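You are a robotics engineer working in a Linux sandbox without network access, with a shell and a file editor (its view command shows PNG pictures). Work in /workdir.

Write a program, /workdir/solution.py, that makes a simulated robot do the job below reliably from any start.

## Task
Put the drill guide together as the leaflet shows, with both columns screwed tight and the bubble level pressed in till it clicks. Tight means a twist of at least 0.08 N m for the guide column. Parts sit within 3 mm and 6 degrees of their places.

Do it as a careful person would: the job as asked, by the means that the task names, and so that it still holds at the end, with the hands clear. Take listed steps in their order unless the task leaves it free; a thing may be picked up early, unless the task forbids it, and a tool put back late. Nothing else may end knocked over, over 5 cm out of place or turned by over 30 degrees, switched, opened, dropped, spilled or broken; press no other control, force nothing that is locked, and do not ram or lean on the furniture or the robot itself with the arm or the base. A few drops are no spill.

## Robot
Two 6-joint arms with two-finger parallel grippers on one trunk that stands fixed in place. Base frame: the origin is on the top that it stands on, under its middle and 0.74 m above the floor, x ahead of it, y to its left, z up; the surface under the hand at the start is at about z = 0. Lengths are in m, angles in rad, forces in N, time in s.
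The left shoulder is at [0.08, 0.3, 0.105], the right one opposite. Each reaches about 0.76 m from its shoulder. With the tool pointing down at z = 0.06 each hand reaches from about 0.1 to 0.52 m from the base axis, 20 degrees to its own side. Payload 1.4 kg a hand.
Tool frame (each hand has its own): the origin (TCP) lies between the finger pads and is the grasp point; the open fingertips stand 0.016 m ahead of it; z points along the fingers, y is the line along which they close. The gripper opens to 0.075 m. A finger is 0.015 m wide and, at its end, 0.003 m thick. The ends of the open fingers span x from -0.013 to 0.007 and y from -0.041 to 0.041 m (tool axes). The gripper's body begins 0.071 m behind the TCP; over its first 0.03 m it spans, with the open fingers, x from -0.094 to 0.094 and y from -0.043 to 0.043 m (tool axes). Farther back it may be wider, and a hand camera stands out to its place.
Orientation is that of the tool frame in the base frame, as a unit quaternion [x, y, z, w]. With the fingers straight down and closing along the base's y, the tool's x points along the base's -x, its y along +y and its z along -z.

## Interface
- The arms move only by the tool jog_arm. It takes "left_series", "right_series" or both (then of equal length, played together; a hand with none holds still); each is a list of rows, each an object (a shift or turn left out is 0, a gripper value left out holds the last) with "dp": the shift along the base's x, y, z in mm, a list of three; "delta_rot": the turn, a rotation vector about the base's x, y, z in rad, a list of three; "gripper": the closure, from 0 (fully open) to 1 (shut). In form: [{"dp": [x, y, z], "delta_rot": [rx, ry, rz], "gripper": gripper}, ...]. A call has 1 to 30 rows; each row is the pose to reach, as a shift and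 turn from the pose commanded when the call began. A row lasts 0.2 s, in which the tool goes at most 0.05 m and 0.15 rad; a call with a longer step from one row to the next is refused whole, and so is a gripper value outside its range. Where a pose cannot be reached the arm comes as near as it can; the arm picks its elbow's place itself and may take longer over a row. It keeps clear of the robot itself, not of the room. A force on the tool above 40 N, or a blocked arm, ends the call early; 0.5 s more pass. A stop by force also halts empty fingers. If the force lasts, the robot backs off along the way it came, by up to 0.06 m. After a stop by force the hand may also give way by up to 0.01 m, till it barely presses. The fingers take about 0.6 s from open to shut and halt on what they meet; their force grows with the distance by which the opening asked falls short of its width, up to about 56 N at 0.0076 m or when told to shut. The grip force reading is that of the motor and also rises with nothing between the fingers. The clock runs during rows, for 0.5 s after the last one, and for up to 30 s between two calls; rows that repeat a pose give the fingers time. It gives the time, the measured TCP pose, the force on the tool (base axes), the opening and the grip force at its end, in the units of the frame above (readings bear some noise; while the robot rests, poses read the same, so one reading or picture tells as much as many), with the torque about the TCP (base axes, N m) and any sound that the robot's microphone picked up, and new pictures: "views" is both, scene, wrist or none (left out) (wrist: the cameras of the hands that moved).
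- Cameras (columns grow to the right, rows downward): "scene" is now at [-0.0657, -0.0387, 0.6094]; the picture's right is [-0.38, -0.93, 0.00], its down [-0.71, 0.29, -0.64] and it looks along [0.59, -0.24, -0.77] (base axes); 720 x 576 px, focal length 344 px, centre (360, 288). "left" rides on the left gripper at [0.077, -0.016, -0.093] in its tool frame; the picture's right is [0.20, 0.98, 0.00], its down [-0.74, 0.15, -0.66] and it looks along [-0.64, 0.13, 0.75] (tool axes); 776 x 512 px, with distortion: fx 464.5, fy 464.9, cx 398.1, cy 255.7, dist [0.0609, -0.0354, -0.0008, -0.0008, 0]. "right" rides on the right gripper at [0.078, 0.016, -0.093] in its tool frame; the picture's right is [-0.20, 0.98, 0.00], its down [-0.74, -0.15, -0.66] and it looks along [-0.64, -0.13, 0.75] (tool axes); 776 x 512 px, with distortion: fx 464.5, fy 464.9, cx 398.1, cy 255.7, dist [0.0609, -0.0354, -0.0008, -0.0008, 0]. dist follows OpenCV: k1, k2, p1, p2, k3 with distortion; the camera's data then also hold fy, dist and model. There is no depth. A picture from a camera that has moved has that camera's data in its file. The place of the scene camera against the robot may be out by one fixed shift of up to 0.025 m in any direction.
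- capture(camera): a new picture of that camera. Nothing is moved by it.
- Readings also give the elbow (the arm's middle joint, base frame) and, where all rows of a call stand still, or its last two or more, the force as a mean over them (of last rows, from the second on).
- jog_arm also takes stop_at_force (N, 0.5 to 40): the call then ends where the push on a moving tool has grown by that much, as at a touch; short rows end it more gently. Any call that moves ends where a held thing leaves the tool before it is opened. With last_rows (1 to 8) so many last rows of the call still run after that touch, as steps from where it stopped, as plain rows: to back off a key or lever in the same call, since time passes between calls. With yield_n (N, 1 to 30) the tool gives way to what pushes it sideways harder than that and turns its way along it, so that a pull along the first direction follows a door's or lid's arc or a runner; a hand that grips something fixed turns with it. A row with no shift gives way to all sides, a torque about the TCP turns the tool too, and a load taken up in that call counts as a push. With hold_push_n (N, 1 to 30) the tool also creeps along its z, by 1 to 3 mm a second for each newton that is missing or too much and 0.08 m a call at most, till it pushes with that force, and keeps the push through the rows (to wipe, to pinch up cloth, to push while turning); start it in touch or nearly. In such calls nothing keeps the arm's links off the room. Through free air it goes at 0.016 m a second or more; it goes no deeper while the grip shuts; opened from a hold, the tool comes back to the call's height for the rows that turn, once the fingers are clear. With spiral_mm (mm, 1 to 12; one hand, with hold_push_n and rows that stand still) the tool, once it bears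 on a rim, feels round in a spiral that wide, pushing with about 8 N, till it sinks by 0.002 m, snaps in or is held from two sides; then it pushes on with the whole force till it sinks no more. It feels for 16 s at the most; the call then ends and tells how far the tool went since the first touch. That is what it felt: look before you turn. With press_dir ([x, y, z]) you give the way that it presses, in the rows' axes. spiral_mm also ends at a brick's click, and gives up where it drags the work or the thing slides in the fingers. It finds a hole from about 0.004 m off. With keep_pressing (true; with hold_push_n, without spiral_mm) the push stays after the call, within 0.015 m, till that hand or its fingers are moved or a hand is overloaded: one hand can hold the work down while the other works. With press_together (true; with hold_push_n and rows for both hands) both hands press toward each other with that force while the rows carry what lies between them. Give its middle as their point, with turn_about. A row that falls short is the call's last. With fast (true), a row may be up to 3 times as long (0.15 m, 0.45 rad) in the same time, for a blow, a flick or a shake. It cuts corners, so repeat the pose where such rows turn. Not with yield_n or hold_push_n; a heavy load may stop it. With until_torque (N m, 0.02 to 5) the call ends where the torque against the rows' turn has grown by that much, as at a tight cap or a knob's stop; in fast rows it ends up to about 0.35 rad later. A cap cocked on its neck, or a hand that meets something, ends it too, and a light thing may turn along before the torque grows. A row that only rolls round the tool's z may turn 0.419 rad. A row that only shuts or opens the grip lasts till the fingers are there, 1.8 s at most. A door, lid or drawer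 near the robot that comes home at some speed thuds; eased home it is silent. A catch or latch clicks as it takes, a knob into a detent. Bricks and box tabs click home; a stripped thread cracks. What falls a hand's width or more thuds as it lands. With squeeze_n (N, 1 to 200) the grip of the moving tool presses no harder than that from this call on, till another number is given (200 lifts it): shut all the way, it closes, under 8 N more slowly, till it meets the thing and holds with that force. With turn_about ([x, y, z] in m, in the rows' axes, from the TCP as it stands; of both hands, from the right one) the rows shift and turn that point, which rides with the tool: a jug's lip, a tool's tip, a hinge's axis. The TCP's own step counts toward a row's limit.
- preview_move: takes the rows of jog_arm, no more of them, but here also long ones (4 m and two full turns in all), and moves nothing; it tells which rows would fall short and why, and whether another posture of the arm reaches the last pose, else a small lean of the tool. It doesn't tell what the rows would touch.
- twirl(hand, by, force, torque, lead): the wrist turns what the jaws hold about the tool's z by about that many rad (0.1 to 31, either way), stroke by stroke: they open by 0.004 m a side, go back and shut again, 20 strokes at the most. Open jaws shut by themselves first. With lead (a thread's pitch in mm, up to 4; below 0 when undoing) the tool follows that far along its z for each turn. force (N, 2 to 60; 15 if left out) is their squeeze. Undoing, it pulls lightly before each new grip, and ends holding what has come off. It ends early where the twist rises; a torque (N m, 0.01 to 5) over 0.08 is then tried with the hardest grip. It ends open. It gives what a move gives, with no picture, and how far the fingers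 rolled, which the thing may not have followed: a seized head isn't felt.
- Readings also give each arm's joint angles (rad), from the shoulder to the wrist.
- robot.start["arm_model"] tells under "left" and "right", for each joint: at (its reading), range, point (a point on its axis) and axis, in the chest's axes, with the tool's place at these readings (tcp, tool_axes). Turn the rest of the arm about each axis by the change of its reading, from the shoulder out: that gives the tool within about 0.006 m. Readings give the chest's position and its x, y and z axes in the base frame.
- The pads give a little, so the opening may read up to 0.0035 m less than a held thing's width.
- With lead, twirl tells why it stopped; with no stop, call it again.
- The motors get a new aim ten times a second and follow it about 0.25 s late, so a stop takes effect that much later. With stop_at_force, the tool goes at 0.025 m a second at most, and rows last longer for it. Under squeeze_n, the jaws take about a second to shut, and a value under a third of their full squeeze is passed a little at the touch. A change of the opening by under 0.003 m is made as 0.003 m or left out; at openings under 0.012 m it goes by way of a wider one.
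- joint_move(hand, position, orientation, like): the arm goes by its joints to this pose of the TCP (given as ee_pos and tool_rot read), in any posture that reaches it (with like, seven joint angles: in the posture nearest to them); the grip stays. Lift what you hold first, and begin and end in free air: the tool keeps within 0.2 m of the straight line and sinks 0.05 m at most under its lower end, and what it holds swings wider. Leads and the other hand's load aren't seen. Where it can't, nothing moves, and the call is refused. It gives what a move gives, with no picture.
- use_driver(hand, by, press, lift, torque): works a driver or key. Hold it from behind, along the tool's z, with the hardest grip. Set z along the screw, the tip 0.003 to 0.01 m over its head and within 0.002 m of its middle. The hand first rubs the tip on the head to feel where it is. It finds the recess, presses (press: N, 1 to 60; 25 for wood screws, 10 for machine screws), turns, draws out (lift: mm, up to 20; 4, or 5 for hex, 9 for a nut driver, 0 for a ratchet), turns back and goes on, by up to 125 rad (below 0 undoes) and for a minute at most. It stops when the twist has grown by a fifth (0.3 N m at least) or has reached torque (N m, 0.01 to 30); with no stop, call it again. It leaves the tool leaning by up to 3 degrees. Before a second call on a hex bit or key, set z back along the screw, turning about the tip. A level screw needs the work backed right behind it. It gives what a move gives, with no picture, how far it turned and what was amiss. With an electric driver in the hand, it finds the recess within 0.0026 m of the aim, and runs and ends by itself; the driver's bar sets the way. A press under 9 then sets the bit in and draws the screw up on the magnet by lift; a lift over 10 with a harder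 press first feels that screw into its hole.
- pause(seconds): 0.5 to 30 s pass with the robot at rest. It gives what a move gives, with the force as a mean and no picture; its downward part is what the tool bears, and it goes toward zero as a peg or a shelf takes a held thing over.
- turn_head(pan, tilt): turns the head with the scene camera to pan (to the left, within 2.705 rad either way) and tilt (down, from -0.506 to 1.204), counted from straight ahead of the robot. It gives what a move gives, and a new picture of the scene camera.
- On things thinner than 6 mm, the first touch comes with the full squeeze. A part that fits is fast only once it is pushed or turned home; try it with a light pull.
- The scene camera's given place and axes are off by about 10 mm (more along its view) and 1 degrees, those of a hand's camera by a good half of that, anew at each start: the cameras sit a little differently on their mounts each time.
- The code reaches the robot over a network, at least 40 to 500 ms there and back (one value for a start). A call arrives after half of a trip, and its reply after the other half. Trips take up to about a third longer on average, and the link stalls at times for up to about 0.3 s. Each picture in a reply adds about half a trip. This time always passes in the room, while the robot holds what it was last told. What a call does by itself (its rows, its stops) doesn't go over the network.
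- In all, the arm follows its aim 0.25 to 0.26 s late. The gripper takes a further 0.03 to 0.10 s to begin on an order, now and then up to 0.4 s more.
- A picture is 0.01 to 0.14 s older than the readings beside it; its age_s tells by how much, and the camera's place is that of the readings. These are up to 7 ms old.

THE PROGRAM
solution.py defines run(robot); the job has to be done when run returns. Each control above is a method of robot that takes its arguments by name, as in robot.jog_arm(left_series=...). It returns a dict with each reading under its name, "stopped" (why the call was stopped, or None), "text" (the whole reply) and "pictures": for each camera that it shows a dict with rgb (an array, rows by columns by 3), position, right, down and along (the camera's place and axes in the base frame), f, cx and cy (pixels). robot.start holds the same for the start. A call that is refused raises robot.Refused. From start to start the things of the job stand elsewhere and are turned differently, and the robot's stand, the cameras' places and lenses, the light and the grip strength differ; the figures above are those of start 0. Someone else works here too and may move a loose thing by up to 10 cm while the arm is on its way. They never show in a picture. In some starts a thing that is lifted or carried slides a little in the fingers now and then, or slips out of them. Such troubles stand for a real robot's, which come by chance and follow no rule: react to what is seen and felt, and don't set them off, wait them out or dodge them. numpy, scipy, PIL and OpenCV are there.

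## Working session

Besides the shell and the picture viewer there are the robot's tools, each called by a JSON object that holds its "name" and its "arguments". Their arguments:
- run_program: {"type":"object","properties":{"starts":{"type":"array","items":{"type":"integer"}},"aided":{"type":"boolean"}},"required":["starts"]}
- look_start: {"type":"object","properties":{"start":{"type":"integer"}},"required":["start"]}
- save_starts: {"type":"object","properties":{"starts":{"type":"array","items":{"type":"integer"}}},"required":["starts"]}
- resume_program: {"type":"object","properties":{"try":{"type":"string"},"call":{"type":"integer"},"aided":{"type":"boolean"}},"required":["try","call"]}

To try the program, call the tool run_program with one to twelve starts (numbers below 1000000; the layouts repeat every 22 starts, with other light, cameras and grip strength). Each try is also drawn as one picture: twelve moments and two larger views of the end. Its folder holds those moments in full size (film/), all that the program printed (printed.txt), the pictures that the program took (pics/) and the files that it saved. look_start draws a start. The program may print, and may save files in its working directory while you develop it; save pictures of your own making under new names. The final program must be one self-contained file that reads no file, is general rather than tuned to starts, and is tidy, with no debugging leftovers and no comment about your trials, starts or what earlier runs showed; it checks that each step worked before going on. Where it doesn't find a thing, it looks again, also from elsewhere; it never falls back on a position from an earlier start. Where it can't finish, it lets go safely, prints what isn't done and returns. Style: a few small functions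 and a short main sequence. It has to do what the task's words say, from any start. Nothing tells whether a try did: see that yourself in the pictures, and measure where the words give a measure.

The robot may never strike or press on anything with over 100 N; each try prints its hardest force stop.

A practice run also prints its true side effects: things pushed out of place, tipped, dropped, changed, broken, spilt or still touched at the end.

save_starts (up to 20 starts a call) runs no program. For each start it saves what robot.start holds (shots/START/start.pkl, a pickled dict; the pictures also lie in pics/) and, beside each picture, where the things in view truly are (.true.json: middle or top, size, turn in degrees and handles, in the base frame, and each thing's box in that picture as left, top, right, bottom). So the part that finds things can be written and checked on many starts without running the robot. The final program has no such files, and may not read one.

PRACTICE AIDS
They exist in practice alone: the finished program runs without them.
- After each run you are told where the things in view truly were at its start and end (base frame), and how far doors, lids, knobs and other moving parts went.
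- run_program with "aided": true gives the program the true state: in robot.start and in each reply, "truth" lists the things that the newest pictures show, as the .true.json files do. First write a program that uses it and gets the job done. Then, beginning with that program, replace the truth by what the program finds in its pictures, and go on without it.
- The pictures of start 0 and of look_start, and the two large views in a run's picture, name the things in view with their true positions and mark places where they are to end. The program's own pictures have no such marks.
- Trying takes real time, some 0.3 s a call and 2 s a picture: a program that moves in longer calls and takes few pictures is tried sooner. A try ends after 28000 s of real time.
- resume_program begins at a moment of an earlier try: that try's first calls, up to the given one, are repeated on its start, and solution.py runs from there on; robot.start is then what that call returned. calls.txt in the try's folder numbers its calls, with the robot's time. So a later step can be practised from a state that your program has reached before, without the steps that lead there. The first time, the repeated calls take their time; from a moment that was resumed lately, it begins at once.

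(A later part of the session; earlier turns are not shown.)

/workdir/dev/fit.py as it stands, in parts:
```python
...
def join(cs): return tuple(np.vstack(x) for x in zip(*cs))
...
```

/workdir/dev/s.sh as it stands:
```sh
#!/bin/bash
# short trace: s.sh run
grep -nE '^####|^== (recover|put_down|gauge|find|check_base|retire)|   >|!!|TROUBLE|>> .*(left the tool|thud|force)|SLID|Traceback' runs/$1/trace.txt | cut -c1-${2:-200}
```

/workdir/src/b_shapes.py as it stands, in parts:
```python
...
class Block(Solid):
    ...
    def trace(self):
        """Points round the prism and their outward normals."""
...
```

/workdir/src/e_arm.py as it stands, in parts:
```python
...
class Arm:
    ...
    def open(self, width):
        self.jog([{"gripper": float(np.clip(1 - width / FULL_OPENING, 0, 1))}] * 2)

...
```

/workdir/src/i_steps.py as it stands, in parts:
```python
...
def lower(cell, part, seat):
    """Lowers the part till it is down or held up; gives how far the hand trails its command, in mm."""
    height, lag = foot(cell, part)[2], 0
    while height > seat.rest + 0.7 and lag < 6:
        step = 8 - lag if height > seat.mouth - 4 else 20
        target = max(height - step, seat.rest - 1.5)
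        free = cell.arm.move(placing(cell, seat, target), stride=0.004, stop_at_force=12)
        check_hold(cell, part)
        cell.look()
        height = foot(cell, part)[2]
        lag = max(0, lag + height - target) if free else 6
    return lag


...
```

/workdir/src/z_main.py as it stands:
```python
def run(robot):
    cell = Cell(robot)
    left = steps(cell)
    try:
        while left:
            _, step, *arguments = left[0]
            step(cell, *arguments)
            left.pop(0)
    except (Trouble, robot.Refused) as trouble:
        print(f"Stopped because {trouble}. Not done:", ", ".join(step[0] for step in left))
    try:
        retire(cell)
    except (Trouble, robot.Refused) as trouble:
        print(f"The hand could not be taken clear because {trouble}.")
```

```bash
cd /workdir && sed -n '55,135p;463,530p' runs/024_start2/trace.txt | sed -E 's/dr\[[^]]*\]//; s/gf[0-9.]+//; s/stop_at_force=12/SF/; s/ence pin \[ 242. -204.   33.\] y0.0 t0//; s/ \| ence pin \[429. -75.  49.\] y-150.0 t0//' | cut -c1-170
```

```text
#### step fence pin
  [38] preview_move every row is in reach
   > best_grasp at 33 az 77 lean 15 tool tilt 15 cpu 1.0
== pick pin
  [39] t42 n2 dp[0 0 0]  g0.61  -> [ 389.4 -152.9   88.9] F[ 0.3  0.5 -1. ] M[ 0.02  0.   -0.02] w29.0 
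   route [array([ 356., -161.,  115.]), array([ 272., -236.,   76.])] cpu 0.0
  [40] t43 n3 dp[-29.5 -11.3  25.5]   -> [ 359.9 -164.7  114. ] F[2.2 1.6 1.1] M[-0.01 -0.01 -0.02] w29.0 
  [41] t45 n6 dp[-80.2 -77.4 -38.9]   -> [ 279.5 -241.3   75.8] F[-0.5 -0.1 -0.2] M[-0.02 -0.01  0.  ] w29.0 
  pic17 pick tcp[ 272.7 -235.1   76.9] off[-6.8  6.2  1.1] fix[0.8 0.5 0.2] boar266/0.88 base129/0.77 pin55/0.84 pin54/0.91 colu113/0.93 spri40/1.00 spri78/0.92 carr94/1.
  [43] t47 n3 dp[  2.4  16.9 -14. ]   -> [ 280.5 -224.    61.9] F[-0.4 -0.7  1.9] M[0.01 0.07 0.02] w29.0 
  pic18 pick tcp[ 275.4 -218.3   63. ] off[-5.1  5.7  1.1] fix[ 0.4 -0.9 -0.1] boar210/0.88 base128/0.70 pin55/0.76 pin55/0.89 colu69/0.99 spri42/0.98 spri80/0.97 carr49/
  [45] t49 n3 dp[  3.8  18.  -12.5]   -> [ 284.2 -206.4   49.2] F[-0.8 -0.1 -0.2] M[-0.02  0.02  0.04] w29.0 
  pic19 pick tcp[ 280.4 -200.3   50.4] off[-3.8  6.1  1.2] fix[0.  0.3 0.1] boar160/0.90 base132/0.68 pin55/0.69 pin55/0.89 colu34/0.88 spri42/0.98 spri85/0.99 carr17/1.0
  [47] t51 n4 dp[0 0 0]  g1.00 squeeze_n=30 -> [ 284.6 -206.9   49.2] F[-0.5 -0.7  0.8] M[-0.01  0.   -0.01] w10.8 
  pic20 pick tcp[ 280.7 -200.8   50.3] off[-3.9  6.1  1.1] fix[-0.1 -0.  -0.1] boar163/0.90 base120/0.73 pin11/0.82 pin55/0.87 colu18/1.00 colu32/0.91 spri100/0.94 carr19
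      pin [-116.5  -91.3   -0. ] r[ 0.1  0.1 -0.1]  | ence pin [ 288. -204.   33.] y0.0 t0
  [49] t53 n4 dp[ 0.2  0.1 30. ]   -> [ 284.5 -206.5   78.2] F[ 0.2  0.4 -1.1] M[ 0.03 -0.04  0.01] w10.8 
== carry_over pin [24 36]
== lift pin
  [50] t54 n3 dp[ 0.1  0.1 20. ]   -> [ 284.8 -206.5   98.3] F[-0.3  0.1 -0.8] M[-0.03 -0.01 -0.02] w10.8 
  pic21 lift tcp[ 280.4 -200.9   99.2] off[-4.4  5.6  0.9] fix[-0.1 -0.4 -0.2] boar116/0.91 base196/0.85 bush21/1.00 pin53/0.85 colu66/0.97 colu90/0.98 spri52/1.00 spri10
     held [-116.8  -91.7   48.8] t 0   | ence pin [ 288. -204.   82.] y0.0 t0
      yaw 0.98 -10.0
   route [array([366., -89., 111.]), array([427., -81.,  98.])] cpu 0.1
  [52] t57 n7 dp[ 79.6 114.2  12.1]   -> [365.  -92.8 111.7] F[-1.4 -1.2  0.1] M[ 0.03 -0.01  0.  ] w10.8 
  [53] t59 n4 dp[ 60.5  12.  -14.4]   -> [425.1 -80.1  96.4] F[-3.1 -1.9 -0.7] M[-0.02  0.01 -0.02] w10.8 
  pic22 lift tcp[426.3 -80.2  97.3] off[ 1.2 -0.1  0.9] fix[-0.5 -0.2 -0.3] boar47/1.00 base118/1.00 bush13/1.00 carr17/0.94 stan81/0.99 spin53/0.38 pin38/1.00
     held [22.7 36.3 46.9] t 0  ence pin [427. -75.  80.] y-9.0 t1
== insert pin [24 36]
  [55] t60 n3 dp[  0.8  -0.4 -13.9]   -> [425.5 -80.7  82. ] F[-1.6  0.1 -1.5] M[ 0.01 -0.01  0.01] w10.8 
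     REFIT pads [-0.4  0.2  0.7 -0.6  5.6  0.2] [38.   0.5] [41.    0.76]
  pic23 insert tcp[427.  -81.5  82.8] off[ 1.5 -0.8  0.8] fix[ 0.2 -0.7 -0.2] boar45/0.96 base116/0.98 bush31/1.00 carr12/1.00 stan78/1.00 spin41/0.34 pin41/0.76
     held [22.4 32.8 32. ] t 6 SLID ence pin [428. -77.  65.] y-10.0 t1
  [57] t62 n3 dp[-0.2 -0.2  0.7]   -> [425.9 -81.9  82.2] F[2.1 1.8 0.7] M[ 0.01 -0.03 -0.03] w10.8 
     REFIT pads [ 0.6  0.3 -0.7 -0.7  4.3  0.3] [41.    0.44] [42.    0.79]
  pic24 insert tcp[426.3 -81.9  82.7] off[ 0.4 -0.   0.5] fix[-1.   0.8 -0.2] boar45/0.98 base116/0.97 bush31/1.00 stan79/1.00 spin55/0.33 pin42/0.79
     held [21.8 32.  32.7] t 6 SLID ence pin [429. -76.  65.] y-10.0 t4
  [59] t64 n3 dp[0.2 0.3 0.3]   -> [425.2 -81.7  82.9] F[4.3 2.3 0.8] M[-0.04  0.01  0.  ] w10.8 
     REFIT pads [-0.6  0.1  0.7 -0.1  7.9  0.1] [42.   0.5] [43.    0.63]
  pic25 insert tcp[425.2 -81.9  83.1] off[-0.  -0.2  0.2] fix[-0.5 -0.2 -0.2] boar46/0.43 base117/0.97 bush31/1.00 stan78/1.00 spin60/0.35 pin43/0.63
     held [21.  30.8 33.3] t 10 SLID ence pin [429. -75.  66.] y-9.0 t8
  [61] t65 n4 dp[ 0.3 -0.7 -0.1]   -> [425.8 -82.2  82.2] F[ 3.   1.6 -0.3] M[-0.02  0.03  0.01] w10.8 
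  pic26 insert tcp[425.5 -82.6  82.1] off[-0.3 -0.4 -0.1] fix[-0.4 -0.3  0. ] boar19/0.95 base115/0.94 bush33/1.00 stan72/0.94 spin69/0.86 pin43/0.30
     held [23.4 34.5 32.4] t 3  ence pin [430. -74.  66.] y-10.0 t14
  [63] t67 n2 dp[-0.1 -0.3  0.4]   -> [425.7 -83.   83.1] F[2.3 1.7 0.3] M[-0.01  0.01  0.  ] w10.8 
  pic27 insert tcp[424.9 -83.2  82.8] off[-0.8 -0.2 -0.3] fix[-0.4  0.3 -0. ] boar18/1.00 base117/0.94 bush34/0.97 stan71/0.89 spin73/0.90 pin43/0.28
     held [23.6 35.3 33.4] t 1  ence pin [430. -74.  67.] y-10.0 t16
  [65] t68 n2 dp[ 0.1  0.2 -0.2]   -> [425.6 -83.2  82.9] F[2.4 1.1 0.7] M[ 0.    0.03 -0.02] w10.8 
  pic28 insert tcp[424.7 -83.2  82.7] off[-0.9 -0.  -0.2] fix[-0.1  0.1  0. ] boar18/1.00 base118/0.93 bush35/1.00 stan71/0.89 spin73/0.92 pin43/0.35
     held [23.7 35.5 33.2] t 0  ence pin [430. -74.  67.] y-10.0 t17
  [67] t70 n4 dp[ 0.3  0.4 -8. ]  SF -> [426.2 -81.8  78.5] F[2.  0.4 5.8] M[-0.09  0.04 -0.01] w10.8 
  pic29 insert tcp[425.8 -82.7  79. ] off[-0.4 -0.9  0.5] fix[ 0.4 -0.8  0.8] boar18/0.94 base116/0.93 bush41/0.93 stan70/0.80 spin80/0.91 pin43/0.33
     held [24.9 36.5 29.7] t 1  ence pin [431. -73.  63.] y-10.0 t18
  [69] t71 n2 dp[-0.8 -0.1 -3.5]  SF -> [425.3 -80.8  77.8] F[-1.1 -1.7  9. ] M[-0.07  0.04  0.01] w10.8 
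  pic30 insert tcp[425.7 -82.5  79. ] off[ 0.4 -1.7  1.2] fix[ 0.8 -0.8  0.7] boar18/0.94 base116/0.91 bush41/0.93 stan71/0.83 spin80/0.85 pin43/0.37
     held [25.  36.6 29.7] t 1  ence pin [431. -73.  63.] y-10.0 t18
  [71] t73 n4 dp[ 0. -0. 18.]   -> [424.7 -80.9  89.1] F[ 0.3 -0.3 -0.2] M[ 0.05 -0.01  0.04] w10.8 
  pic31 insert tcp[424.3 -82.9  88.7] off[-0.4 -2.  -0.4] fix[-0.8 -0.3 -1.7] boar19/0.95 base109/0.92 bush18/0.83 stan72/0.90 spin79/0.84 pin43/0.35
     held [23.4 35.8 39.3] t 0  ence pin [430. -73.  73.] y-10.0 t17
  [73] t75 n2 dp[ 0.4  0.2 -6.6]   -> [425.4 -81.4  83.9] F[-0.2 -0.2  0.8] M[0.02 0.03 0.03] w10.8 
  pic32 insert tcp[424.7 -82.9  84. ] off[-0.7 -1.5  0.1] fix[-0.3  0.5  0.5] boar19/0.95 base115/0.94 bush31/0.94 stan71/0.90 spin72/0.92 pin43/0.30
     held [24.2 35.9 34.6] t 0  ence pin [430. -73.  68.] y-9.0 t17
  [75] t76 n3 dp[-0.1  0.1 -8. ]  SF -> [425.7 -81.7  78.6] F[0.3 0.6 5.6] M[-0.11  0.03  0.  ] w10.8 
  pic33 insert tcp[425.3 -82.7  79. ] off[-0.4 -1.   0.4] fix[0.3 0.6 0.3] boar18/1.00 base116/0.93 bush41/0.95 stan70/0.91 spin72/0.93 pin43/0.30
     held [24.5 35.9 29.7] t 0  ence pin [431. -73.  63.] y-9.0 t17
  [77] t78 n3 dp[-0.5 -0.1 -4.9]  SF -> [424.9 -81.1  77.2] F[-0.3 -1.9 12.8] M[-0.12  0.01 -0.03] w10.8 
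  pic34 insert tcp[425.2 -82.7  78.9] off[ 0.3 -1.6  1.7] fix[ 0.7 -0.7  1.3] boar18/0.94 base115/0.91 bush44/0.95 stan71/0.92 spin81/0.88 pin43/0.33
     held [24.6 36.2 29.6] t 1  ence pin [431. -73.  63.] y-10.0 t18
  [79] t80 n4 dp[ 0.   0.  17.9]   -> [425.4 -80.5  88.6] F[-1.2  0.  -1.3] M[ 0.04 -0.04 -0.01] w10.8 
  pic35 insert tcp[424.9 -82.1  88.5] off[-0.5 -1.6 -0.1] fix[-0.8  0.  -1.8] boar19/0.95 base110/0.93 bush17/0.94 stan71/0.94 spin79/0.86 pin43/0.30
     held [24.1 36.6 39.1] t 0  ence pin [431. -73.  73.] y-10.0 t17
  [81] t81 n2 dp[-0.1  0.7 -6.5]   -> [424.4 -81.   83.4] F[-0.8  0.2  0.2] M[-0.04  0.   -0.03] w10.8 
  pic36 insert tcp[424.1 -82.1  83.5] off[-0.3 -1.1  0.1] fix[0.3 0.4 0.2] boar18/1.00 base115/0.92 bush31/0.90 stan70/0.89 spin69/0.94 pin43/0.33
     held [23.2 36.4 34.1] t 0  ence pin [430. -73.  68.] y-10.0 t17
  [83] t83 n2 dp[ 0.4  0.6 -1. ]   -> [425.  -79.9  80.8] F[2.6 1.2 0.7] M[-0.01  0.04  0.01] w10.8 
  pic37 insert tcp[424.9 -81.7  80.7] off[-0.1 -1.8 -0.1] fix[ 0.1 -0.7 -0.2] boar18/1.00 base116/0.92 bush35/1.00 stan70/0.89 spin70/0.96 pin43/0.28
     held [24.2 36.8 31.3] t 0  ence pin [430. -72.  65.] y-10.0 t17
  [85] t85 n4 dp[-0.2  0.3 -8. ]  SF -> [424.5 -79.6  78.7] F[-0.2  0.2  1.1] M[-0.04  0.06  0.  ] w10.8  >> stopped in row 4 (right hand): the force on the tool changed 
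  pic38 insert tcp[424.8 -81.6  78.9] off[ 0.3 -2.   0.2] fix[ 0.3 -0.2  0.4] boar18/0.94 base116/0.93 bush41/0.93 stan69/0.93 spin75/0.87 pin43/0.33
     held [24.2 37.2 29.6] t 1  ence pin [430. -72.  63.] y-10.0 t18
  [87] t86 n4 dp[-0.  0. 16.]   -> [424.6 -80.2  93.3] F[ 1.9  0.5 -0.4] M[ 0.01 -0.01 -0.01] w10.8 
#### step fence pin
  [291] preview_move every row is in reach
   > best_grasp at 33 az 77 lean 15 tool tilt 15 cpu 1.0
== pick pin
  [292] t302 n2 dp[0 0 0]  g0.61  -> [ 439.1 -137.1   73. ] F[ 1.1 -0.6  0.8] M[0.02 0.01 0.  ] w29.0 
   route [array([ 294., -221.,   81.]), array([ 226., -234.,   76.])] cpu 0.1
  [293] t305 n8 dp[-139.3  -88.2    8.1]   -> [ 301.1 -225.2   81.7] F[-1.4 -0.5 -1.4] M[ 0.04 -0.02 -0.01] w29.0 
  [294] t306 n4 dp[-69.5 -16.6  -6.1]   -> [ 231.2 -242.    76.3] F[ 1.1 -0.8 -1. ] M[ 0.03 -0.02  0.05] w29.0 
  pic134 pick tcp[ 224.9 -234.1   77.2] off[-6.3  7.9  0.9] fix[-0.8 -0.   0.5] boar260/0.85 base95/0.69 pin55/0.89 colu50/0.96 colu13/1.00 spri62/1.00 carr29/0.90 stan33
  [296] t308 n4 dp[  4.2  18.5 -14.2]   -> [ 234.2 -223.2   62. ] F[-0.5 -0.3 -0.1] M[ 0.03 -0.01  0.02] w29.0 
  pic135 pick tcp[ 229.4 -215.4   63.2] off[-4.8  7.8  1.2] fix[ 0.2 -0.4  0.3] boar254/0.87 base114/0.67 pin55/0.78 colu46/0.98 colu17/1.00 spri55/1.00 stan29/1.00
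  [298] t310 n3 dp[  3.9  17.4 -12.7]   -> [ 238.  -205.9   49.6] F[-0.1  0.7  1.3] M[ 0.03 -0.02  0.  ] w29.0 
  pic136 pick tcp[ 234.4 -197.7   50.6] off[-3.6  8.2  1. ] fix[-0.   0.1 -0.2] boar235/0.92 base124/0.66 pin55/0.67 colu41/0.93 colu26/1.00 spri49/1.00 spri12/1.00 stan1
  [300] t312 n4 dp[0 0 0]  g1.00 squeeze_n=30 -> [ 238.3 -206.4   49.1] F[-0.9  0.   0.2] M[-0.01  0.01  0.03] w10.8 
  pic137 pick tcp[ 234.5 -197.9   50. ] off[-3.8  8.5  0.9] fix[-0.1  0.3 -0.1] boar240/0.90 base155/0.73 bush33/0.94 pin10/0.80 colu94/0.99 spri34/0.94 stan18/1.00
      pin [-162.2  -91.6   -0. ] r[0.  0.  0.1] 
  [302] t314 n4 dp[ 0.1  0.1 30. ]   -> [ 238.3 -206.4   78.6] F[ 0.3 -0.7 -1.4] M[0.05 0.02 0.01] w10.8 
== carry_over pin [-24  36]
== lift pin
  [303] t315 n3 dp[ 0.1  0.  20. ]   -> [ 238.3 -206.1   97.9] F[ 0.3  0.3 -1.9] M[ 0.05 -0.01  0.02] w10.8 
  pic138 lift tcp[ 234.3 -198.2   98.8] off[-4.   7.9  0.9] fix[-0.1 -0.5 -0. ] boar192/0.95 base214/0.78 bush72/1.00 pin12/1.00 colu142/0.98 spri17/1.00 spri80/1.00 stan
     held [-163.1  -92.    48.7] t 0  ence pin [ 242. -204.   82.] y0.0 t0
      yaw 0.98 -10.0
   route [array([ 229., -269.,   97.]), array([ 325., -127.,  122.]), array([379., -78.,  98.])] cpu 0.1
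  [305] t318 n5 dp[  0.2 -69.5  -1.7]   -> [ 238.9 -275.5   96.9] F[-1.2 -0.2 -1. ] M[-0.01  0.    0.01] w10.8 
  [306] t320 n8 dp[ 86.9 143.9  24. ]   -> [ 324.6 -131.7  121. ] F[-2.5 -2.  -1.4] M[-0.02  0.04  0.03] w10.8 
  [307] t322 n5 dp[ 52.6  51.7 -24.1]   -> [378.5 -80.3  96.7] F[-1.7 -1.2  0.3] M[-0.01  0.05  0.03] w10.8 
  pic139 lift tcp[380.3 -79.7  98.1] off[1.8 0.6 1.4] fix[-0.4 -1.7  0.1] boar48/1.00 base105/0.99 bush72/0.94 pin53/0.96 stan67/1.00 spin13/0.31 pin39/0.95
     held [-22.8  33.6  48. ] t 0  ence pin [382. -78.  81.] y-11.0 t0
== insert pin [-24  36]
  [309] t323 n3 dp[ -1.3   2.1 -14.9]   -> [377.1 -78.3  82.5] F[-0.3 -1.  -0.1] M[-0.01 -0.02 -0.03] w10.8 
     REFIT pads [ 0.9  0.   4.3 -0.1  1.3  0. ] [38.    0.53] [45.    0.67]
  pic140 insert tcp[379.1 -77.8  83.5] off[2.  0.5 1. ] fix[ 0.1 -0.2 -0.4] boar49/0.96 base104/0.92 bush72/0.97 pin53/0.92 stan59/1.00 pin45/0.67
     held [-24.3  35.   29. ] t 1 SLID ence pin [381. -76.  66.] y-11.0 t0
  [311] t324 n2 dp[-0.1 -0.   2.9]   -> [377.3 -78.7  83.5] F[ 3.4  1.8 -0.2] M[-0.04  0.01  0.  ] w10.8 
     REFIT pads [-0.2 -0.1  2.3  0.3  0.8 -0.1] [46.    0.54] [46.    0.67]
  pic141 insert tcp[378.3 -76.5  84.2] off[1.  2.2 0.7] fix[-1.   1.8 -0.2] boar50/0.96 base99/0.92 bush72/0.96 pin53/0.91 stan57/1.00 pin46/0.67
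     held [-24.6  36.9  27.5] t 2 SLID ence pin [380. -74.  67.] y-10.0 t0
  [313] t326 n2 dp[ 0.2 -1.5  3.9]   -> [377.7 -80.3  88. ] F[ 0.3  0.3 -0.8] M[ 0.04 -0.02 -0.03] w10.8 
     REFIT pads [ 0.1  0.   2.2 -0.1  4.9  0.1] [49.    0.53] [52.    0.79]
  pic142 insert tcp[378.5 -78.2  88.6] off[0.8 2.1 0.6] fix[-0.1 -0.1 -0.1] boar49/0.96 base101/0.92 bush72/0.97 pin53/0.94 stan60/1.00 pin52/0.79
     held [-24.9  34.2  29.9] t 5 SLID ence pin [380. -76.  71.] y-11.0 t2
  [315] t327 n3 dp[-0.4 -1.4  2.2]   -> [377.4 -81.8  90.5] F[1.2 1.8 0.4] M[-0.01  0.   -0.02] w10.8 
     REFIT pads [ 1.1  0.   3.1 -0.2  1.3  0.1] [52.    0.56] [56.    0.71]
  pic143 insert tcp[377.9 -79.7  91.2] off[0.5 2.1 0.7] fix[-0.2  0.   0.2] boar48/1.00 base101/0.95 bush72/0.97 pin53/0.94 stan62/1.00 pin56/0.71
     held [-24.7  34.8  29.3] t 3 SLID ence pin [380. -76.  74.] y-11.0 t5
  [317] t329 n2 dp[-0.3 -0.7  2.5]   -> [377.  -82.3  92.6] F[2.2 1.9 0.8] M[-0.01 -0.01 -0.03] w10.8 
     REFIT pads [ 0.5 -0.   2.  -0.1  3.   0. ] [56.    0.43] [61.    0.62]
  pic144 insert tcp[377.4 -80.5  93. ] off[0.4 1.8 0.4] fix[-0.1 -0.3 -0.2] boar46/1.00 base97/0.94 bush72/0.97 pin53/0.94 stan62/1.00 spin17/0.24 pin61/0.62
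     held [-24.7  34.8  29.2] t 4 SLID ence pin [380. -76.  76.] y-11.0 t7
  [319] t330 n2 dp[-0.5 -1.2  2.5]   -> [376.4 -83.4  95.1] F[ 1.6  1.1 -0.2] M[ 0.04  0.   -0.04] w10.8 
     REFIT pads [ 1.3 -0.   3.3 -0.2  0.1  0.1] [61.    0.41] [67.    0.63]
  pic145 insert tcp[376.8 -81.6  95.4] off[0.4 1.8 0.3] fix[ 0.1 -0.   0. ] boar45/0.58 base98/0.92 bush68/0.99 pin53/0.96 stan63/1.00 spin37/0.27 pin67/0.63
     held [-24.2  35.6  28.4] t 1 SLID ence pin [380. -77.  79.] y-11.0 t10
  [321] t332 n4 dp[-0.4 -0.7 -8.1]  SF -> [375.6 -84.6  87.8] F[ 2.3  1.  -0.2] M[-0.01 -0.01  0.  ] w10.8 
  pic146 insert tcp[376.  -82.5  88.1] off[0.4 2.1 0.3] fix[0.  0.2 0. ] boar25/0.96 base103/0.90 bush72/1.00 pin53/0.96 stan62/0.98 spin29/0.21 pin44/0.64
     held [-24.4  35.6  21.2] t 0  ence pin [379. -78.  72.] y-11.0 t11
  [323] t334 n3 dp[ 0.4  0.3 -6.7]  SF -> [376.  -83.9  81.4] F[0.9 0.8 1.2] M[-0.01 -0.01 -0.02] w10.8 
  pic147 insert tcp[376.7 -82.2  81.9] off[0.7 1.7 0.5] fix[ 0.3 -0.4  0.2] boar26/0.96 base119/0.92 bush72/1.00 pin53/0.96 stan60/1.00 spin21/0.29 pin36/0.58
     held [-23.6  36.1  15. ] t 0  ence pin [380. -77.  66.] y-11.0 t11
== let_go pin base
  [325] t335 n2 dp[0 0 0]  g0.61  -> [376.8 -84.   81.4] F[-2.9 -0.1 -1.7] M[-0.01  0.   -0.02] w28.8 
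  [326] t336 n4 dp[ -8.1 -21.2  10. ]   -> [ 369.1 -104.1   91.3] F[3.1 1.9 0.8] M[ 0.03 -0.03 -0.03] w28.8 
  pic148 let_go tcp[ 367.9 -102.1   91.6] off[-1.2  2.   0.3] fix[-0.8  0.3 -0.1] boar29/0.97 base174/0.91 bush72/0.99 pin25/0.88 pin55/0.47 stan81/0.96 spin75/0.84
      pin [-23.9  36.   16. ] r[  0.2   0.4 -10.4] ence pin [378. -81.  58.] y-12.0 t20
  [328] t338 n4 dp[ -8.2 -21.2   9.8]   -> [ 361.1 -126.1  100.7] F[ 0.6 -0.1  0. ] M[-0.07  0.    0.02] w28.8 
  pic149 let_go tcp[ 359.  -123.2  101.3] off[-2.1  2.9  0.6] fix[0.3 0.7 0.4] boar35/1.00 base240/0.90 bush72/1.00 pin54/0.65 carr41/0.93 stan116/0.97 spin103/0.51
      pin [-23.9  36.   16. ] r[  0.2   0.5 -10.4] ence pin [378. -81.  58.] y-12.0 t20
```

```bash
cd /workdir && cat dev/env.py | head -40; cat > dev/mont.py <<'EOF'
import sys,cv2,numpy as np
# mont.py run out x0 y0 x1 y1 zoom n n n
run=sys.argv[1]; x0,y0,x1,y1=map(int,sys.argv[2:6]); z=float(sys.argv[6]); ims=[]
for n in sys.argv[7:]:
    im=cv2.imread(f'/workdir/runs/{run}/v{int(n):03d}.jpg')[y0:y1,x0:x1]; im=cv2.resize(im,None,fx=z,fy=z,interpolation=cv2.INTER_CUBIC)
    cv2.putText(im,n,(5,25),0,0.8,(0,255,255),2); ims.append(im)
c=max(1,1600//ims[0].shape[1])
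while len(ims)%c and len(ims)>c: ims.append(ims[0]*0)
cv2.imwrite('/tmp/m.png',np.vstack([np.hstack(ims[i:i+c]) for i in range(0,len(ims),c)]))
EOF
python dev/mont.py 024_start2 0 0 776 512 1 22 23 139 140
```

```text
import glob,pickle,numpy as np,sys
exec(''.join(open(f).read() for f in sorted(glob.glob('/workdir/src/[a-z]_*.py')) if not f.endswith('z_main.py')))
np.set_printoptions(linewidth=220,suppress=True,precision=2)
def load_start(n): return pickle.load(open(f'/workdir/shots/{n}/start.pkl','rb'))
import json,os,copy
sys.path.insert(0,'/workdir/dev'); from mont import mont
exec(open('/workdir/dev/dbg.py').read())
def run_dir(r): return sorted(glob.glob(f'/workdir/runs/{r}*'))[0]
def pics_of(r): return [f for f in sorted(glob.glob(run_dir(r)+'/pics/*_right.json'))]
def load_pic(f):
    p=json.load(open(f)); p['rgb']=cv2.imread(f[:-5]+'.png')[:,:,::-1].copy(); return p
def replay(r,n,which='after',f=None):
    "kit, tool, view for logged picture n of run r"
    e=[e for e in pickle.load(open(run_dir(r)+'/log.pkl','rb')) if e['n']==n][-1]
    kit=Kit(); tool=Body('tool'); cam=Body('camera',tool); fing=Fingers('fingers',tool); fing.adjust(e['w'])
    al=kit.bodies+[tool,cam,Body('pads',tool)]
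    for b,(nm,par,loc) in zip(al,e[which]): b.parent=al[par] if par is not None else None; b.local=loc
    fs=pics_of(r); first=min(x['n'] for x in pickle.load(open(run_dir(r)+'/log.pkl','rb')))
    return kit,tool,View(load_pic(fs[n if first<4 else n-first+(len(fs)>0 and fs[0].endswith('000_right.json'))]),cam,fing),e
def crop(view,bodies,others,P,size=140,z=4,plain=False):
    im=overlay(view,[] if plain else bodies,others,z); u=(view.project(carry(inverse(view.camera.world),P))+.5)*z
    u=np.array([im.shape[1],im.shape[0]])-u; h=size*z//2
    return cv2.getRectSubPix(im,(2*h,2*h),tuple(map(float,u)))
```

View /tmp/m.png

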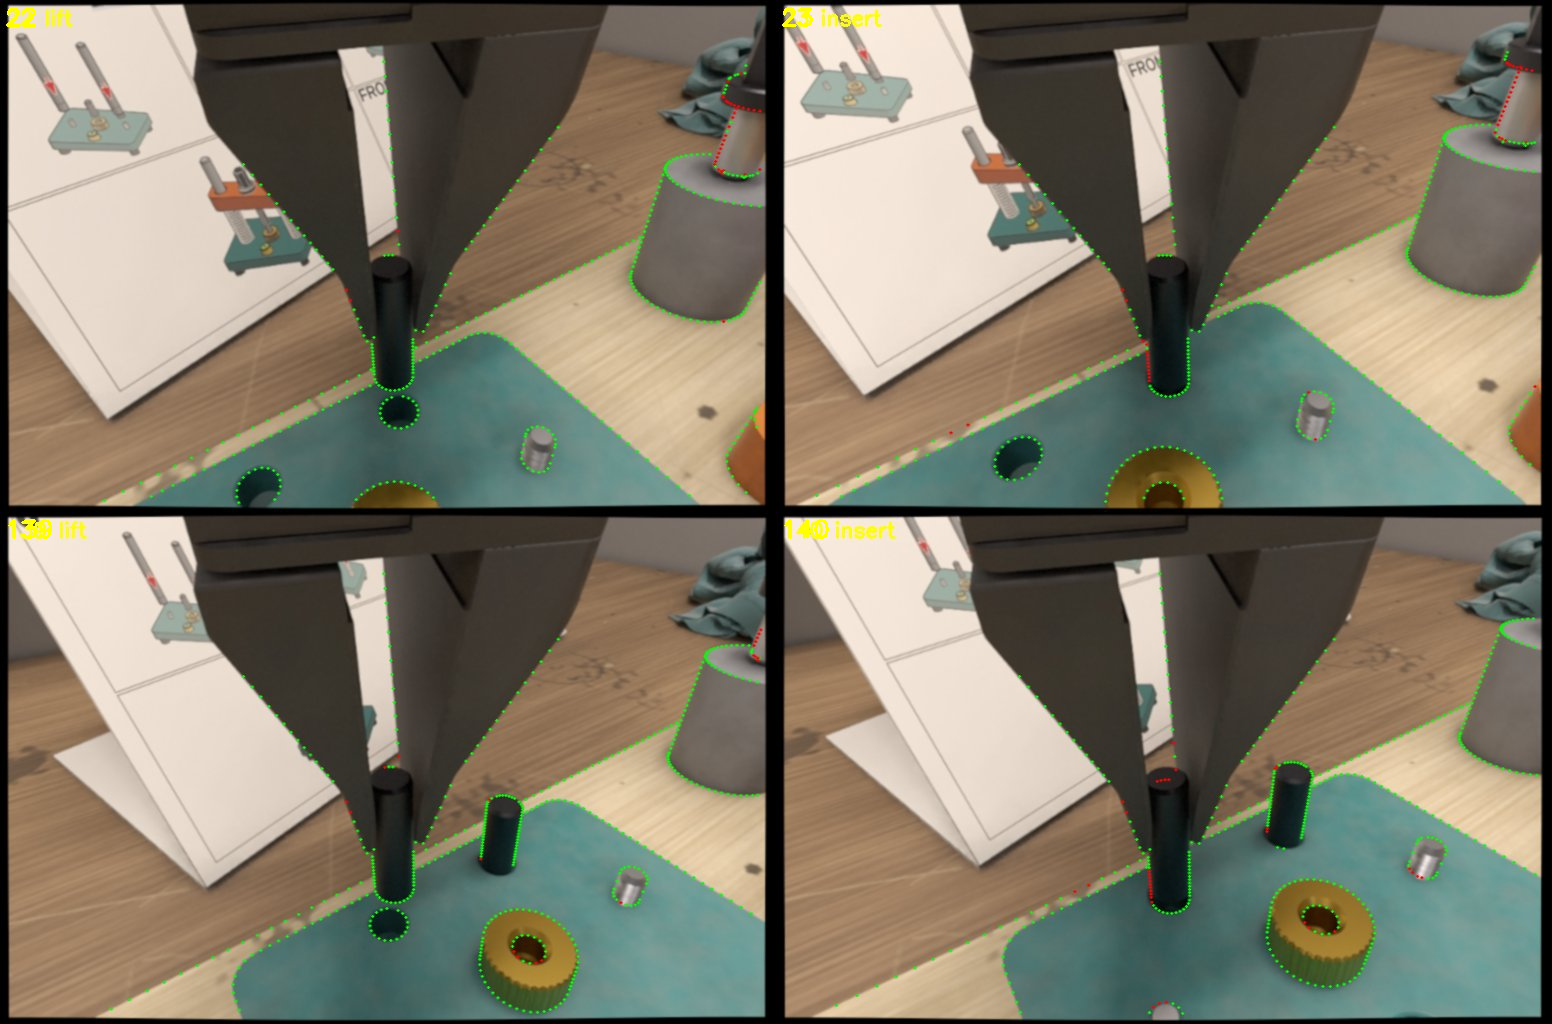

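```bash
cd /workdir && mv dev/mont.py dev/vm.py && cat > dev/mont.py <<'EOF'
import cv2,numpy as np
def mont(ims,cols=None,out='/tmp/m.png',labels=None):
    ims=[i.copy() for i in ims]; c=cols or max(1,1600//ims[0].shape[1])
    for i,l in zip(ims,labels or []): cv2.putText(i,str(l),(5,20),0,0.55,(0,255,255),2)
    while len(ims)%c and len(ims)>c: ims.append(ims[0]*0)
    cv2.imwrite(out,np.vstack([np.hstack(ims[i:i+c]) for i in range(0,len(ims),c)]))
EOF
for s in 1 7 11 15 16 13; do echo "--- $s"; dev/s.sh 024_start$s 130 | grep -vE 'best_grasp at|out of reach|polish' | awk -F: '{printf "%s:%s\n",$1,substr($0,index($0,$2))}' | head -44 | grep -v '^[0-9]*:####' ; done
```

```text
--- 1
92:     held [-116.   -86.3   43.2] t 9 SLID ence pin [ 239. -194.   33.] y-2.0 t0 | ence pin [ 284. -196.   82.] y-2.0 t0
106:     held [24.5 35.5 28.3] t 2 SLID ence pin [ 239. -194.   33.] y-2.0 t0 | ence pin [429. -74.  71.] y-20.0 t9
113:  [73] t70 n4 dp[-0.2  1.  -9.7] dr[-0.4  0.2  0.3] stop_at_force=12 -> [428.6 -74.7  81.2] F[-3.5 -0.8 -0.7] M[-0.01  0.01  0
140:     held [22.9 34.4 30.4] t 6 SLID ence pin [ 239. -194.   33.] y-2.0 t0 | ence pin [429. -74.  74.] y-20.0 t7
165:     held [23.6 35.  29. ] t 4 SLID ence pin [ 239. -194.   33.] y-2.0 t0 | ence pin [429. -74.  73.] y-19.0 t3
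184:     held [26.6 35.3 25.1] t 1 SLID ence pin [ 239. -194.   33.] y-2.0 t0 | ence pin [430. -77.  67.] y-20.0 t2
194:  [125] t108 n3 dp[-0.1 -0.4 -7.8] dr[ 0.1 -0.1  0.1] stop_at_force=12 -> [427.  -75.4  81.3] F[-2.3 -1.8 -0.2] M[ 0.02 -0.02 
200:     held [24.2 35.2 42.5] t 4 SLID ence pin [ 239. -194.   33.] y-2.0 t0 | ence pin [429. -76.  78.] y-20.0 t1
204:     held [22.  37.1 28.2] t 2 SLID ence pin [ 239. -194.   33.] y-2.0 t0 | ence pin [425. -75.  63.] y-19.0 t4
230:  [147] t126 n4 dp[-0.5 -0.5 -8. ] dr[ 0.2 -0.2 -0.3] stop_at_force=12 -> [428.  -73.7  82.1] F[-3.5 -2.2 -0.7] M[ 0.04 -0.03 
236:     held [24.4 40.2 38.5] t 6 SLID ence pin [ 239. -194.   33.] y-2.0 t0 | ence pin [427. -74.  78.] y-19.0 t2
246:  [157] t134 n4 dp[ 0.5  0.6 -8.6] dr[0.2 0.  0.2] stop_at_force=12 -> [426.8 -78.7  82.6] F[1.4 0.8 1.6] M[-0.03  0.03 -0.01]
261:  [167] t142 n4 dp[ -0.4   0.3 -11.4] dr[ 0. -0. -0.] stop_at_force=12 -> [428.3 -73.   82.5] F[-3.1 -2.4 -1.6] M[-0.02 -0.02 
273:  [175] t148 n4 dp[ -0.1  -0.5 -10.5] dr[ 0.2 -0.2  0. ] stop_at_force=12 -> [426.  -75.8  82. ] F[-3.  -0.8 -0.8] M[-0.02  0.
279:     held [20.6 31.9 34.6] t 6 SLID ence pin [ 239. -194.   33.] y-2.0 t0 | ence pin [426. -77.  78.] y-20.0 t7
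304:     held [23.1 38.3 21.9] t 1 SLID ence pin [ 239. -194.   33.] y-2.0 t0 | ence pin [426. -74.  63.] y-20.0 t2
308:     held [24.1 40.2 35.9] t 6 SLID ence pin [ 239. -194.   33.] y-2.0 t0 | ence pin [427. -74.  75.] y-20.0 t2
309:== put_down pin
310:   > rest 1.0 mid[ 358. -226.   33.] t0 dir-121
359:     held [ -42.6 -129.4   46.3] t 4 SLID ence pin [ 239. -194.   33.] y-2.0 t0 | ence pin [ 358. -235.   79.] y-22.0 t1
422:     held [-24.5  35.2  28.8] t 4 SLID ence pin [382. -71.  66.] y-12.0 t0 | ence pin [430. -73.  49.] y-13.0 t0
426:     held [-24.2  38.7  26.9] t 1 SLID ence pin [381. -70.  68.] y-12.0 t2 | ence pin [430. -73.  49.] y-13.0 t0
436:     held [-26.   31.5  33.4] t 9 SLID ence pin [382. -73.  74.] y-12.0 t1 | ence pin [430. -73.  49.] y-13.0 t0
440:     held [-25.8  32.4  31.7] t 8 SLID ence pin [381. -72.  73.] y-12.0 t7 | ence pin [430. -73.  49.] y-13.0 t0
444:     held [-24.1  34.5  29.7] t 2 SLID ence pin [382. -74.  65.] y-12.0 t14 | ence pin [430. -73.  49.] y-13.0 t0
448:     held [-22.7  37.4  47.3] t 4 SLID ence pin [382. -74.  80.] y-12.0 t15 | ence pin [430. -73.  49.] y-13.0 t0
458:     held [-23.2  37.1  25.3] t 3 SLID ence pin [381. -74.  60.] y-12.0 t10 | ence pin [430. -73.  49.] y-13.0 t0
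459:  [283] t250 n4 dp[  0.1   1.  -10.6] dr[-2.7  1.3 -0.1] stop_at_force=12 -> [379.  -74.5  75.2] F[2.1 1.4 3.7] M[-0.13  0.07 
465:     held [-25.3  34.2  30.2] t 3 SLID ence pin [380. -74.  69.] y-12.0 t8 | ence pin [430. -73.  49.] y-13.0 t0
475:  [293] t258 n4 dp[ -0.3   0.  -11.3] dr[-0.2  0.2  0.1] stop_at_force=12 -> [378.3 -76.2  79.7] F[-3.2 -0.8 -1. ] M[-0.03  0.
481:     held [-23.1  39.1  41.6] t 9 SLID ence pin [381. -73.  76.] y-12.0 t11 | ence pin [430. -73.  49.] y-13.0 t0
500:  [309] t269 n4 dp[-1.7 -1.8 -8. ] dr[-0.3  0.7  0.3] stop_at_force=12 -> [384.  -64.8  72.5] F[-0.7 -0.7  6.2] M[ 0.06 -0.08 
503:     held [-22.4  39.7  24.3] t 6 SLID ence pin [384. -67.  58.] y-13.0 t13 | ence pin [430. -73.  49.] y-13.0 t0
528:     held [-21.2  37.3  27.7] t 5 SLID ence pin [382. -72.  62.] y-13.0 t16 | ence pin [428. -74.  49.] y-11.0 t0
532:     held [-27.4  31.8  31.4] t 12 SLID ence pin [378. -75.  66.] y-13.0 t22 | ence pin [428. -74.  49.] y-11.0 t0
539:  [333] t288 n4 dp[ 0.  0. -8.] dr[ 0.1 -0.1 -0.1] stop_at_force=12 -> [377.3 -74.   77. ] F[ 0.3 -1.   1.2] M[-0.02  0.07 -0.
545:     held [-27.4  32.7  43.1] t 5 SLID ence pin [377. -76.  76.] y-14.0 t10 | ence pin [428. -74.  49.] y-11.0 t0
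625:     held [ -0.8 -33.5  35.8] t 3 SLID le level [ 402. -149.   55.] y4.0 t1
--- 7
151:     held [-24.9  33.7  30.1] t 7 SLID ence pin [381. -60.  64.] y1.0 t0 | ence pin [430. -58.  49.] y1.0 t0
161:  [103] t104 n3 dp[ 0.5  1.1 -5.7] dr[-0.3  0.2  0.1] stop_at_force=12 -> [378.  -64.4  78.5] F[0.8 0.9 0.9] M[ 0.02  0.05 -0.
167:     held [-23.8  36.9  41. ] t 6 SLID ence pin [381. -61.  74.] y1.0 t6 | ence pin [430. -58.  49.] y1.0 t0
171:     held [-25.4  33.3  30.6] t 8 SLID ence pin [381. -60.  64.] y2.0 t1 | ence pin [430. -58.  49.] y1.0 t0
181:     held [-24.9  33.8  30. ] t 4 SLID ence pin [381. -60.  64.] y2.0 t9 | ence pin [430. -58.  49.] y1.0 t0
185:     held [-25.6  32.7  30.7] t 8 SLID ence pin [381. -59.  64.] y1.0 t12 | ence pin [430. -58.  49.] y1.0 t0
195:     held [-22.3  40.2  40.5] t 6 SLID ence pin [382. -59.  71.] y1.0 t20 | ence pin [430. -58.  49.] y1.0 t0
202:     held [-23.   38.4  28.1] t 4 SLID ence pin [381. -60.  62.] y2.0 t14 | ence pin [430. -58.  49.] y1.0 t0
206:     held [-25.4  33.3  30.3] t 6 SLID ence pin [381. -60.  65.] y1.0 t11 | ence pin [430. -58.  49.] y1.0 t0
222:     held [-22.4  40.8  40.7] t 6 SLID ence pin [382. -58.  72.] y1.0 t17 | ence pin [430. -58.  49.] y1.0 t0
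229:     held [-23.9  35.2  28.1] t 2 SLID ence pin [381. -63.  63.] y2.0 t11 | ence pin [430. -58.  49.] y1.0 t0
233:  [145] t139 n3 dp[ 0.1 -0.4 -7.7] dr[-0.4  0.  -0.2] stop_at_force=12 -> [378.  -65.2  74.3] F[-3.3 -1.6  0.4] M[-0.09  0.01 
239:     held [-23.8  37.6  37.4] t 7 SLID ence pin [380. -61.  71.] y2.0 t9 | ence pin [430. -58.  49.] y1.0 t0
783:     held [50.1  1.4 91.5] t 2 SLID n spring [ 219. -127.   47.] y1.0 t0 | n spring [455. -93. 138.] y-8.0 t1
1017:== retire
--- 11
41:     held [ 0.9  1.4 35.4] t 2 SLID  bushing [402. -96.  61.] y12.0 t1
260:   !! pick the carriage is not where it was
261:== recover carriage [  85 -105]
265:== find carriage
276:   > found mid[ 564. -180.   25.] t0 dir-4 TRUE carriage [ 565. -183.   24.] y-4.0 t0 cpu 12
936:== retire
--- 15
33:  [24] t29 n12 dp[249.1  40.   49.8] dr[ 0.2 -0.9 -3.1]  -> [ 324.4 -181.6  127.7] F[-1.4 -0.1 -1.1] M[-0.03 -0.05  0.05] w0.0 
34:   !! carry_over the arm was stopped on its way
35:== recover bushing [0 0]
39:== find bushing
50:   > found mid[ 279. -170.   24.] t76 dir89 TRUE  bushing [ 277. -171.   24.] y-4.0 t75 cpu 18
52:   > best_grasp none
54:   > best_pinch at 24 az 89 lean 110 tool tilt 34 cpu 4.3
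63:  [41] t73 n5 dp[ -0.6  34.7 -12.9] dr[3.5 0.4 1.5]  -> [ 278.  -191.5   43.2] F[-3.3 -4.6 15.2] M[-0.09 -0.31 -0.09] w37.1 gf0
68:   !! pick the bushing is not in the hand
69:== recover bushing [0 0]
73:== find bushing
85:   > found mid[ 282. -168.   23.] t73 dir105 TRUE  bushing [ 280. -170.   24.] y10.0 t75 cpu 19
87:   > best_grasp none
89:   > best_pinch at 20 az -75 lean 90 tool tilt 17 cpu 7.7
98:   !! pick the bushing is not where it was
99:== recover bushing [0 0]
103:== find bushing
115:   > found mid[ 282. -168.   23.] t73 dir106 TRUE  bushing [ 280. -170.   24.] y10.0 t75 cpu 23
117:   > best_grasp none
119:   > best_pinch at 24 az 108 lean 90 tool tilt 19 cpu 8.1
133:== put_down bushing
134:   > rest 0.7 mid[ 361. -226.   25.] t90 dir-64
187:   !! pick the bushing is not where it was
188:== recover bushing [0 0]
192:== find bushing
204:   > found mid[ 359. -221.   23.] t75 dir-70 TRUE  bushing [ 356. -223.   24.] y-167.0 t75 cpu 21
226:     held [-49.7 -98.5  50.9] t 80 SLID  bushing [ 357. -223.   70.] y-170.0 t75
233:     held [-4.3  2.5 47.4] t 1 SLID  bushing [ 396. -118.   73.] y-49.0 t5
265:     held [-3.5 -9.8 39.9] t 2 SLID  bushing [ 400. -122.   67.] y-50.0 t1
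314:     held [ 2.4  1.5 31.8] t 1 SLID  bushing [ 405. -114.   58.] y-50.0 t3
318:     held [ 3.6  6.3 30.6] t 3 SLID  bushing [ 405. -114.   55.] y-49.0 t4
376:     held [-3.8 -9.3 39.4] t 1 SLID  bushing [ 401. -119.   66.] y-51.0 t2
386:     held [-1.2 -3.3 33.5] t 0 SLID  bushing [ 404. -112.   60.] y-50.0 t1
396:     held [ 1.1 -0.1 34.2] t 1 SLID  bushing [ 406. -111.   61.] y-50.0 t1
412:     held [ 2.2  3.4 32. ] t 2 SLID  bushing [ 406. -110.   58.] y-50.0 t1
416:     held [ 0.2  1.  31.3] t 1 SLID  bushing [ 405. -110.   58.] y-50.0 t1
432:     held [-2.  -3.1 31.2] t 2 SLID  bushing [ 403. -112.   58.] y-50.0 t0
481:== put_down bushing
482:   > rest 0.96 mid[ 358. -143.   56.] t0 dir-119
488:     held [-2.2  6.7 50.2] t 1 SLID  bushing [ 401. -109.   76.] y-51.0 t0
495:     held [-40.4 -29.4  48.9] t 2 SLID  bushing [ 362. -144.   74.] y-30.0 t2
511:     held [-42.5 -28.3  31.2] t 2 SLID  bushing [ 360. -146.   56.] y-31.0 t0
--- 16
90:     held [26.1 36.4 32.4] t 0 SLID ence pin [ 239. -206.   33.] y-1.0 t0 | ence pin [429. -80.  66.] y-9.0 t0
130:     held [-162.   -90.2   49.1] t 3 SLID ence pin [ 239. -205.   84.] y-1.0 t0 | ence pin [427. -80.  49.] y-9.0 t0
907:== retire
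--- 13
50:     held [ 0.   0.5 27. ] t 2 SLID  bushing [ 411. -103.   52.] y-74.0 t1
87:     held [-116.8  -90.5   47.7] t 2 SLID ence pin [ 247. -193.   33.] y-1.0 t0 | ence pin [ 293. -194.   82.] y0.0 t0
140:     held [-24.4  35.3  49.9] t 2 SLID ence pin [387. -68.  83.] y-11.0 t1 | ence pin [436. -67.  49.] y-11.0 t0
846:  [611] t918 n7 dp[-0.3 -0.1 63.9] dr[-0.  0. -0.]  -> [599.2 -68.8 190.1] F[-0.2  0.4  0.3] M[-0.03  0.   -0.01] w0.0 gf15.4 
847:   !! pick the spindle is not in the hand
848:== recover spindle [0 0]
852:== find spindle
863:   > found mid[610. -73.  78.] t2 dir81 TRUE  spindle [611. -67.  79.] y-11.0 t1 cpu 61
865:== check_base
949:== retire
```

```bash
cd /workdir && cat > dev/lg.py <<'EOF'
# share of the part in the last withdraw view + count of insert looks
import sys,glob,re
for d in sorted(glob.glob(f'/workdir/runs/{sys.argv[1]}*')):
    try: L=open(d+'/trace.txt').read().split('\n')
    except Exception: continue
    out=[]; n=0
    for i,l in enumerate(L):
        if l.startswith('  pic') and ' insert ' in l: n+=1
        if l.startswith('== let_go'):
            nm=l.split()[2][:4]; pics=[x for x in L[i+1:i+12] if x.startswith('  pic') and 'let_go' in x]
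            if pics: out.append(f"{nm}[{n}] "+','.join(m[len(nm):] for m in re.findall(nm+r'\d+/[\d.]+',pics[-1])))
            n=0
    print(d[14:],' '.join(out))
EOF
python dev/lg.py 024
```

```text
024_start1 bush[8] 72/0.97 pin[66] 70/1.00,28/0.82 pin[5] 55/1.00,90/0.46 pin[51] 51/0.98,125/0.59 leve[4] 61/0.93 carr[3] 221/0.93 colu[6] 178/0.98 colu[5] 118/0.93,176/0.97 spri[12] 93/0.85 spri[14] 93/0.61,92/0.78 carr[9] 135/0.77
024_start11 bush[7] 72/0.97 pin[9] 54/0.96,89/0.42 pin[4] 54/0.98,75/0.28 leve[6] 53/0.94 carr[2] 221/0.94 colu[6] 178/0.96 colu[3] 117/0.97,178/0.98 spri[12] 93/0.81 spri[13] 92/0.92,92/0.89 carr[8] 136/0.88 spin[10] 56/0.71
024_start13 bush[6] 72/0.96 pin[3] 55/0.95,77/0.34 pin[3] 55/0.91,63/0.40 leve[2] 63/0.95 carr[6] 256/0.90 colu[5] 178/0.95 colu[3] 136/0.97,178/0.96 spri[14] 93/0.72 spri[12] 93/0.63,92/0.93 carr[14] 131/0.75 spin[13] 80/0.78
024_start15 bush[0] 91/0.52 bush[79] 97/0.78 bush[3] 72/1.00 pin[16] 54/0.93,73/0.29 pin[9] 54/0.93,77/0.36 leve[2] 56/0.91 carr[3] 221/0.96 colu[6] 178/0.94 colu[2] 130/0.94,178/0.99 spri[15] 92/0.73 spri[13] 93/0.77,92/0.78 carr[10] 131/0.77 spin[13] 71/0.79
024_start16 bush[4] 72/0.96 pin[4] 55/0.96,57/0.39 pin[3] 55/0.98,49/0.39 leve[7] 61/0.93 carr[5] 256/0.92 colu[6] 178/0.94 colu[5] 127/1.00,178/0.99 spri[15] 92/0.75 spri[9] 88/0.78,93/0.89 carr[8] 164/0.86 spin[12] 53/0.70
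024_start2 bush[3] 72/0.97 pin[75] 67/0.21,22/0.27 pin[0] 74/0.82 pin[4] 51/0.94 pin[8] 54/0.65,103/0.51 leve[2] 59/0.90 carr[3] 256/0.95 colu[4] 178/0.98 colu[3] 120/0.92,178/0.98 spri[11] 92/0.84 spri[13] 83/0.77,92/0.86 carr[13] 168/0.84 spin[12] 51/0.80
024_start20 bush[5] 72/0.99 pin[68] 84/0.71,20/0.95 pin[61] 17/1.00,123/0.76 pin[4] 54/0.94,39/0.18 leve[5] 54/0.89 carr[2] 228/0.86 colu[4] 176/0.95 colu[5] 131/0.95,176/0.98 spri[13] 92/0.84 spri[12] 93/0.80,92/0.75 carr[10] 124/0.91
024_start7 bush[8] 72/1.00 pin[3] 54/0.96,86/0.45 pin[35] 54/0.94,86/0.53 leve[7] 52/0.87 carr[6] 221/0.97 colu[2] 178/0.97 colu[5] 123/0.98,178/0.97 spri[13] 93/0.77 spri[11] 87/0.95,92/0.91 carr[11] 131/0.88 spin[12] 67/0.72
```

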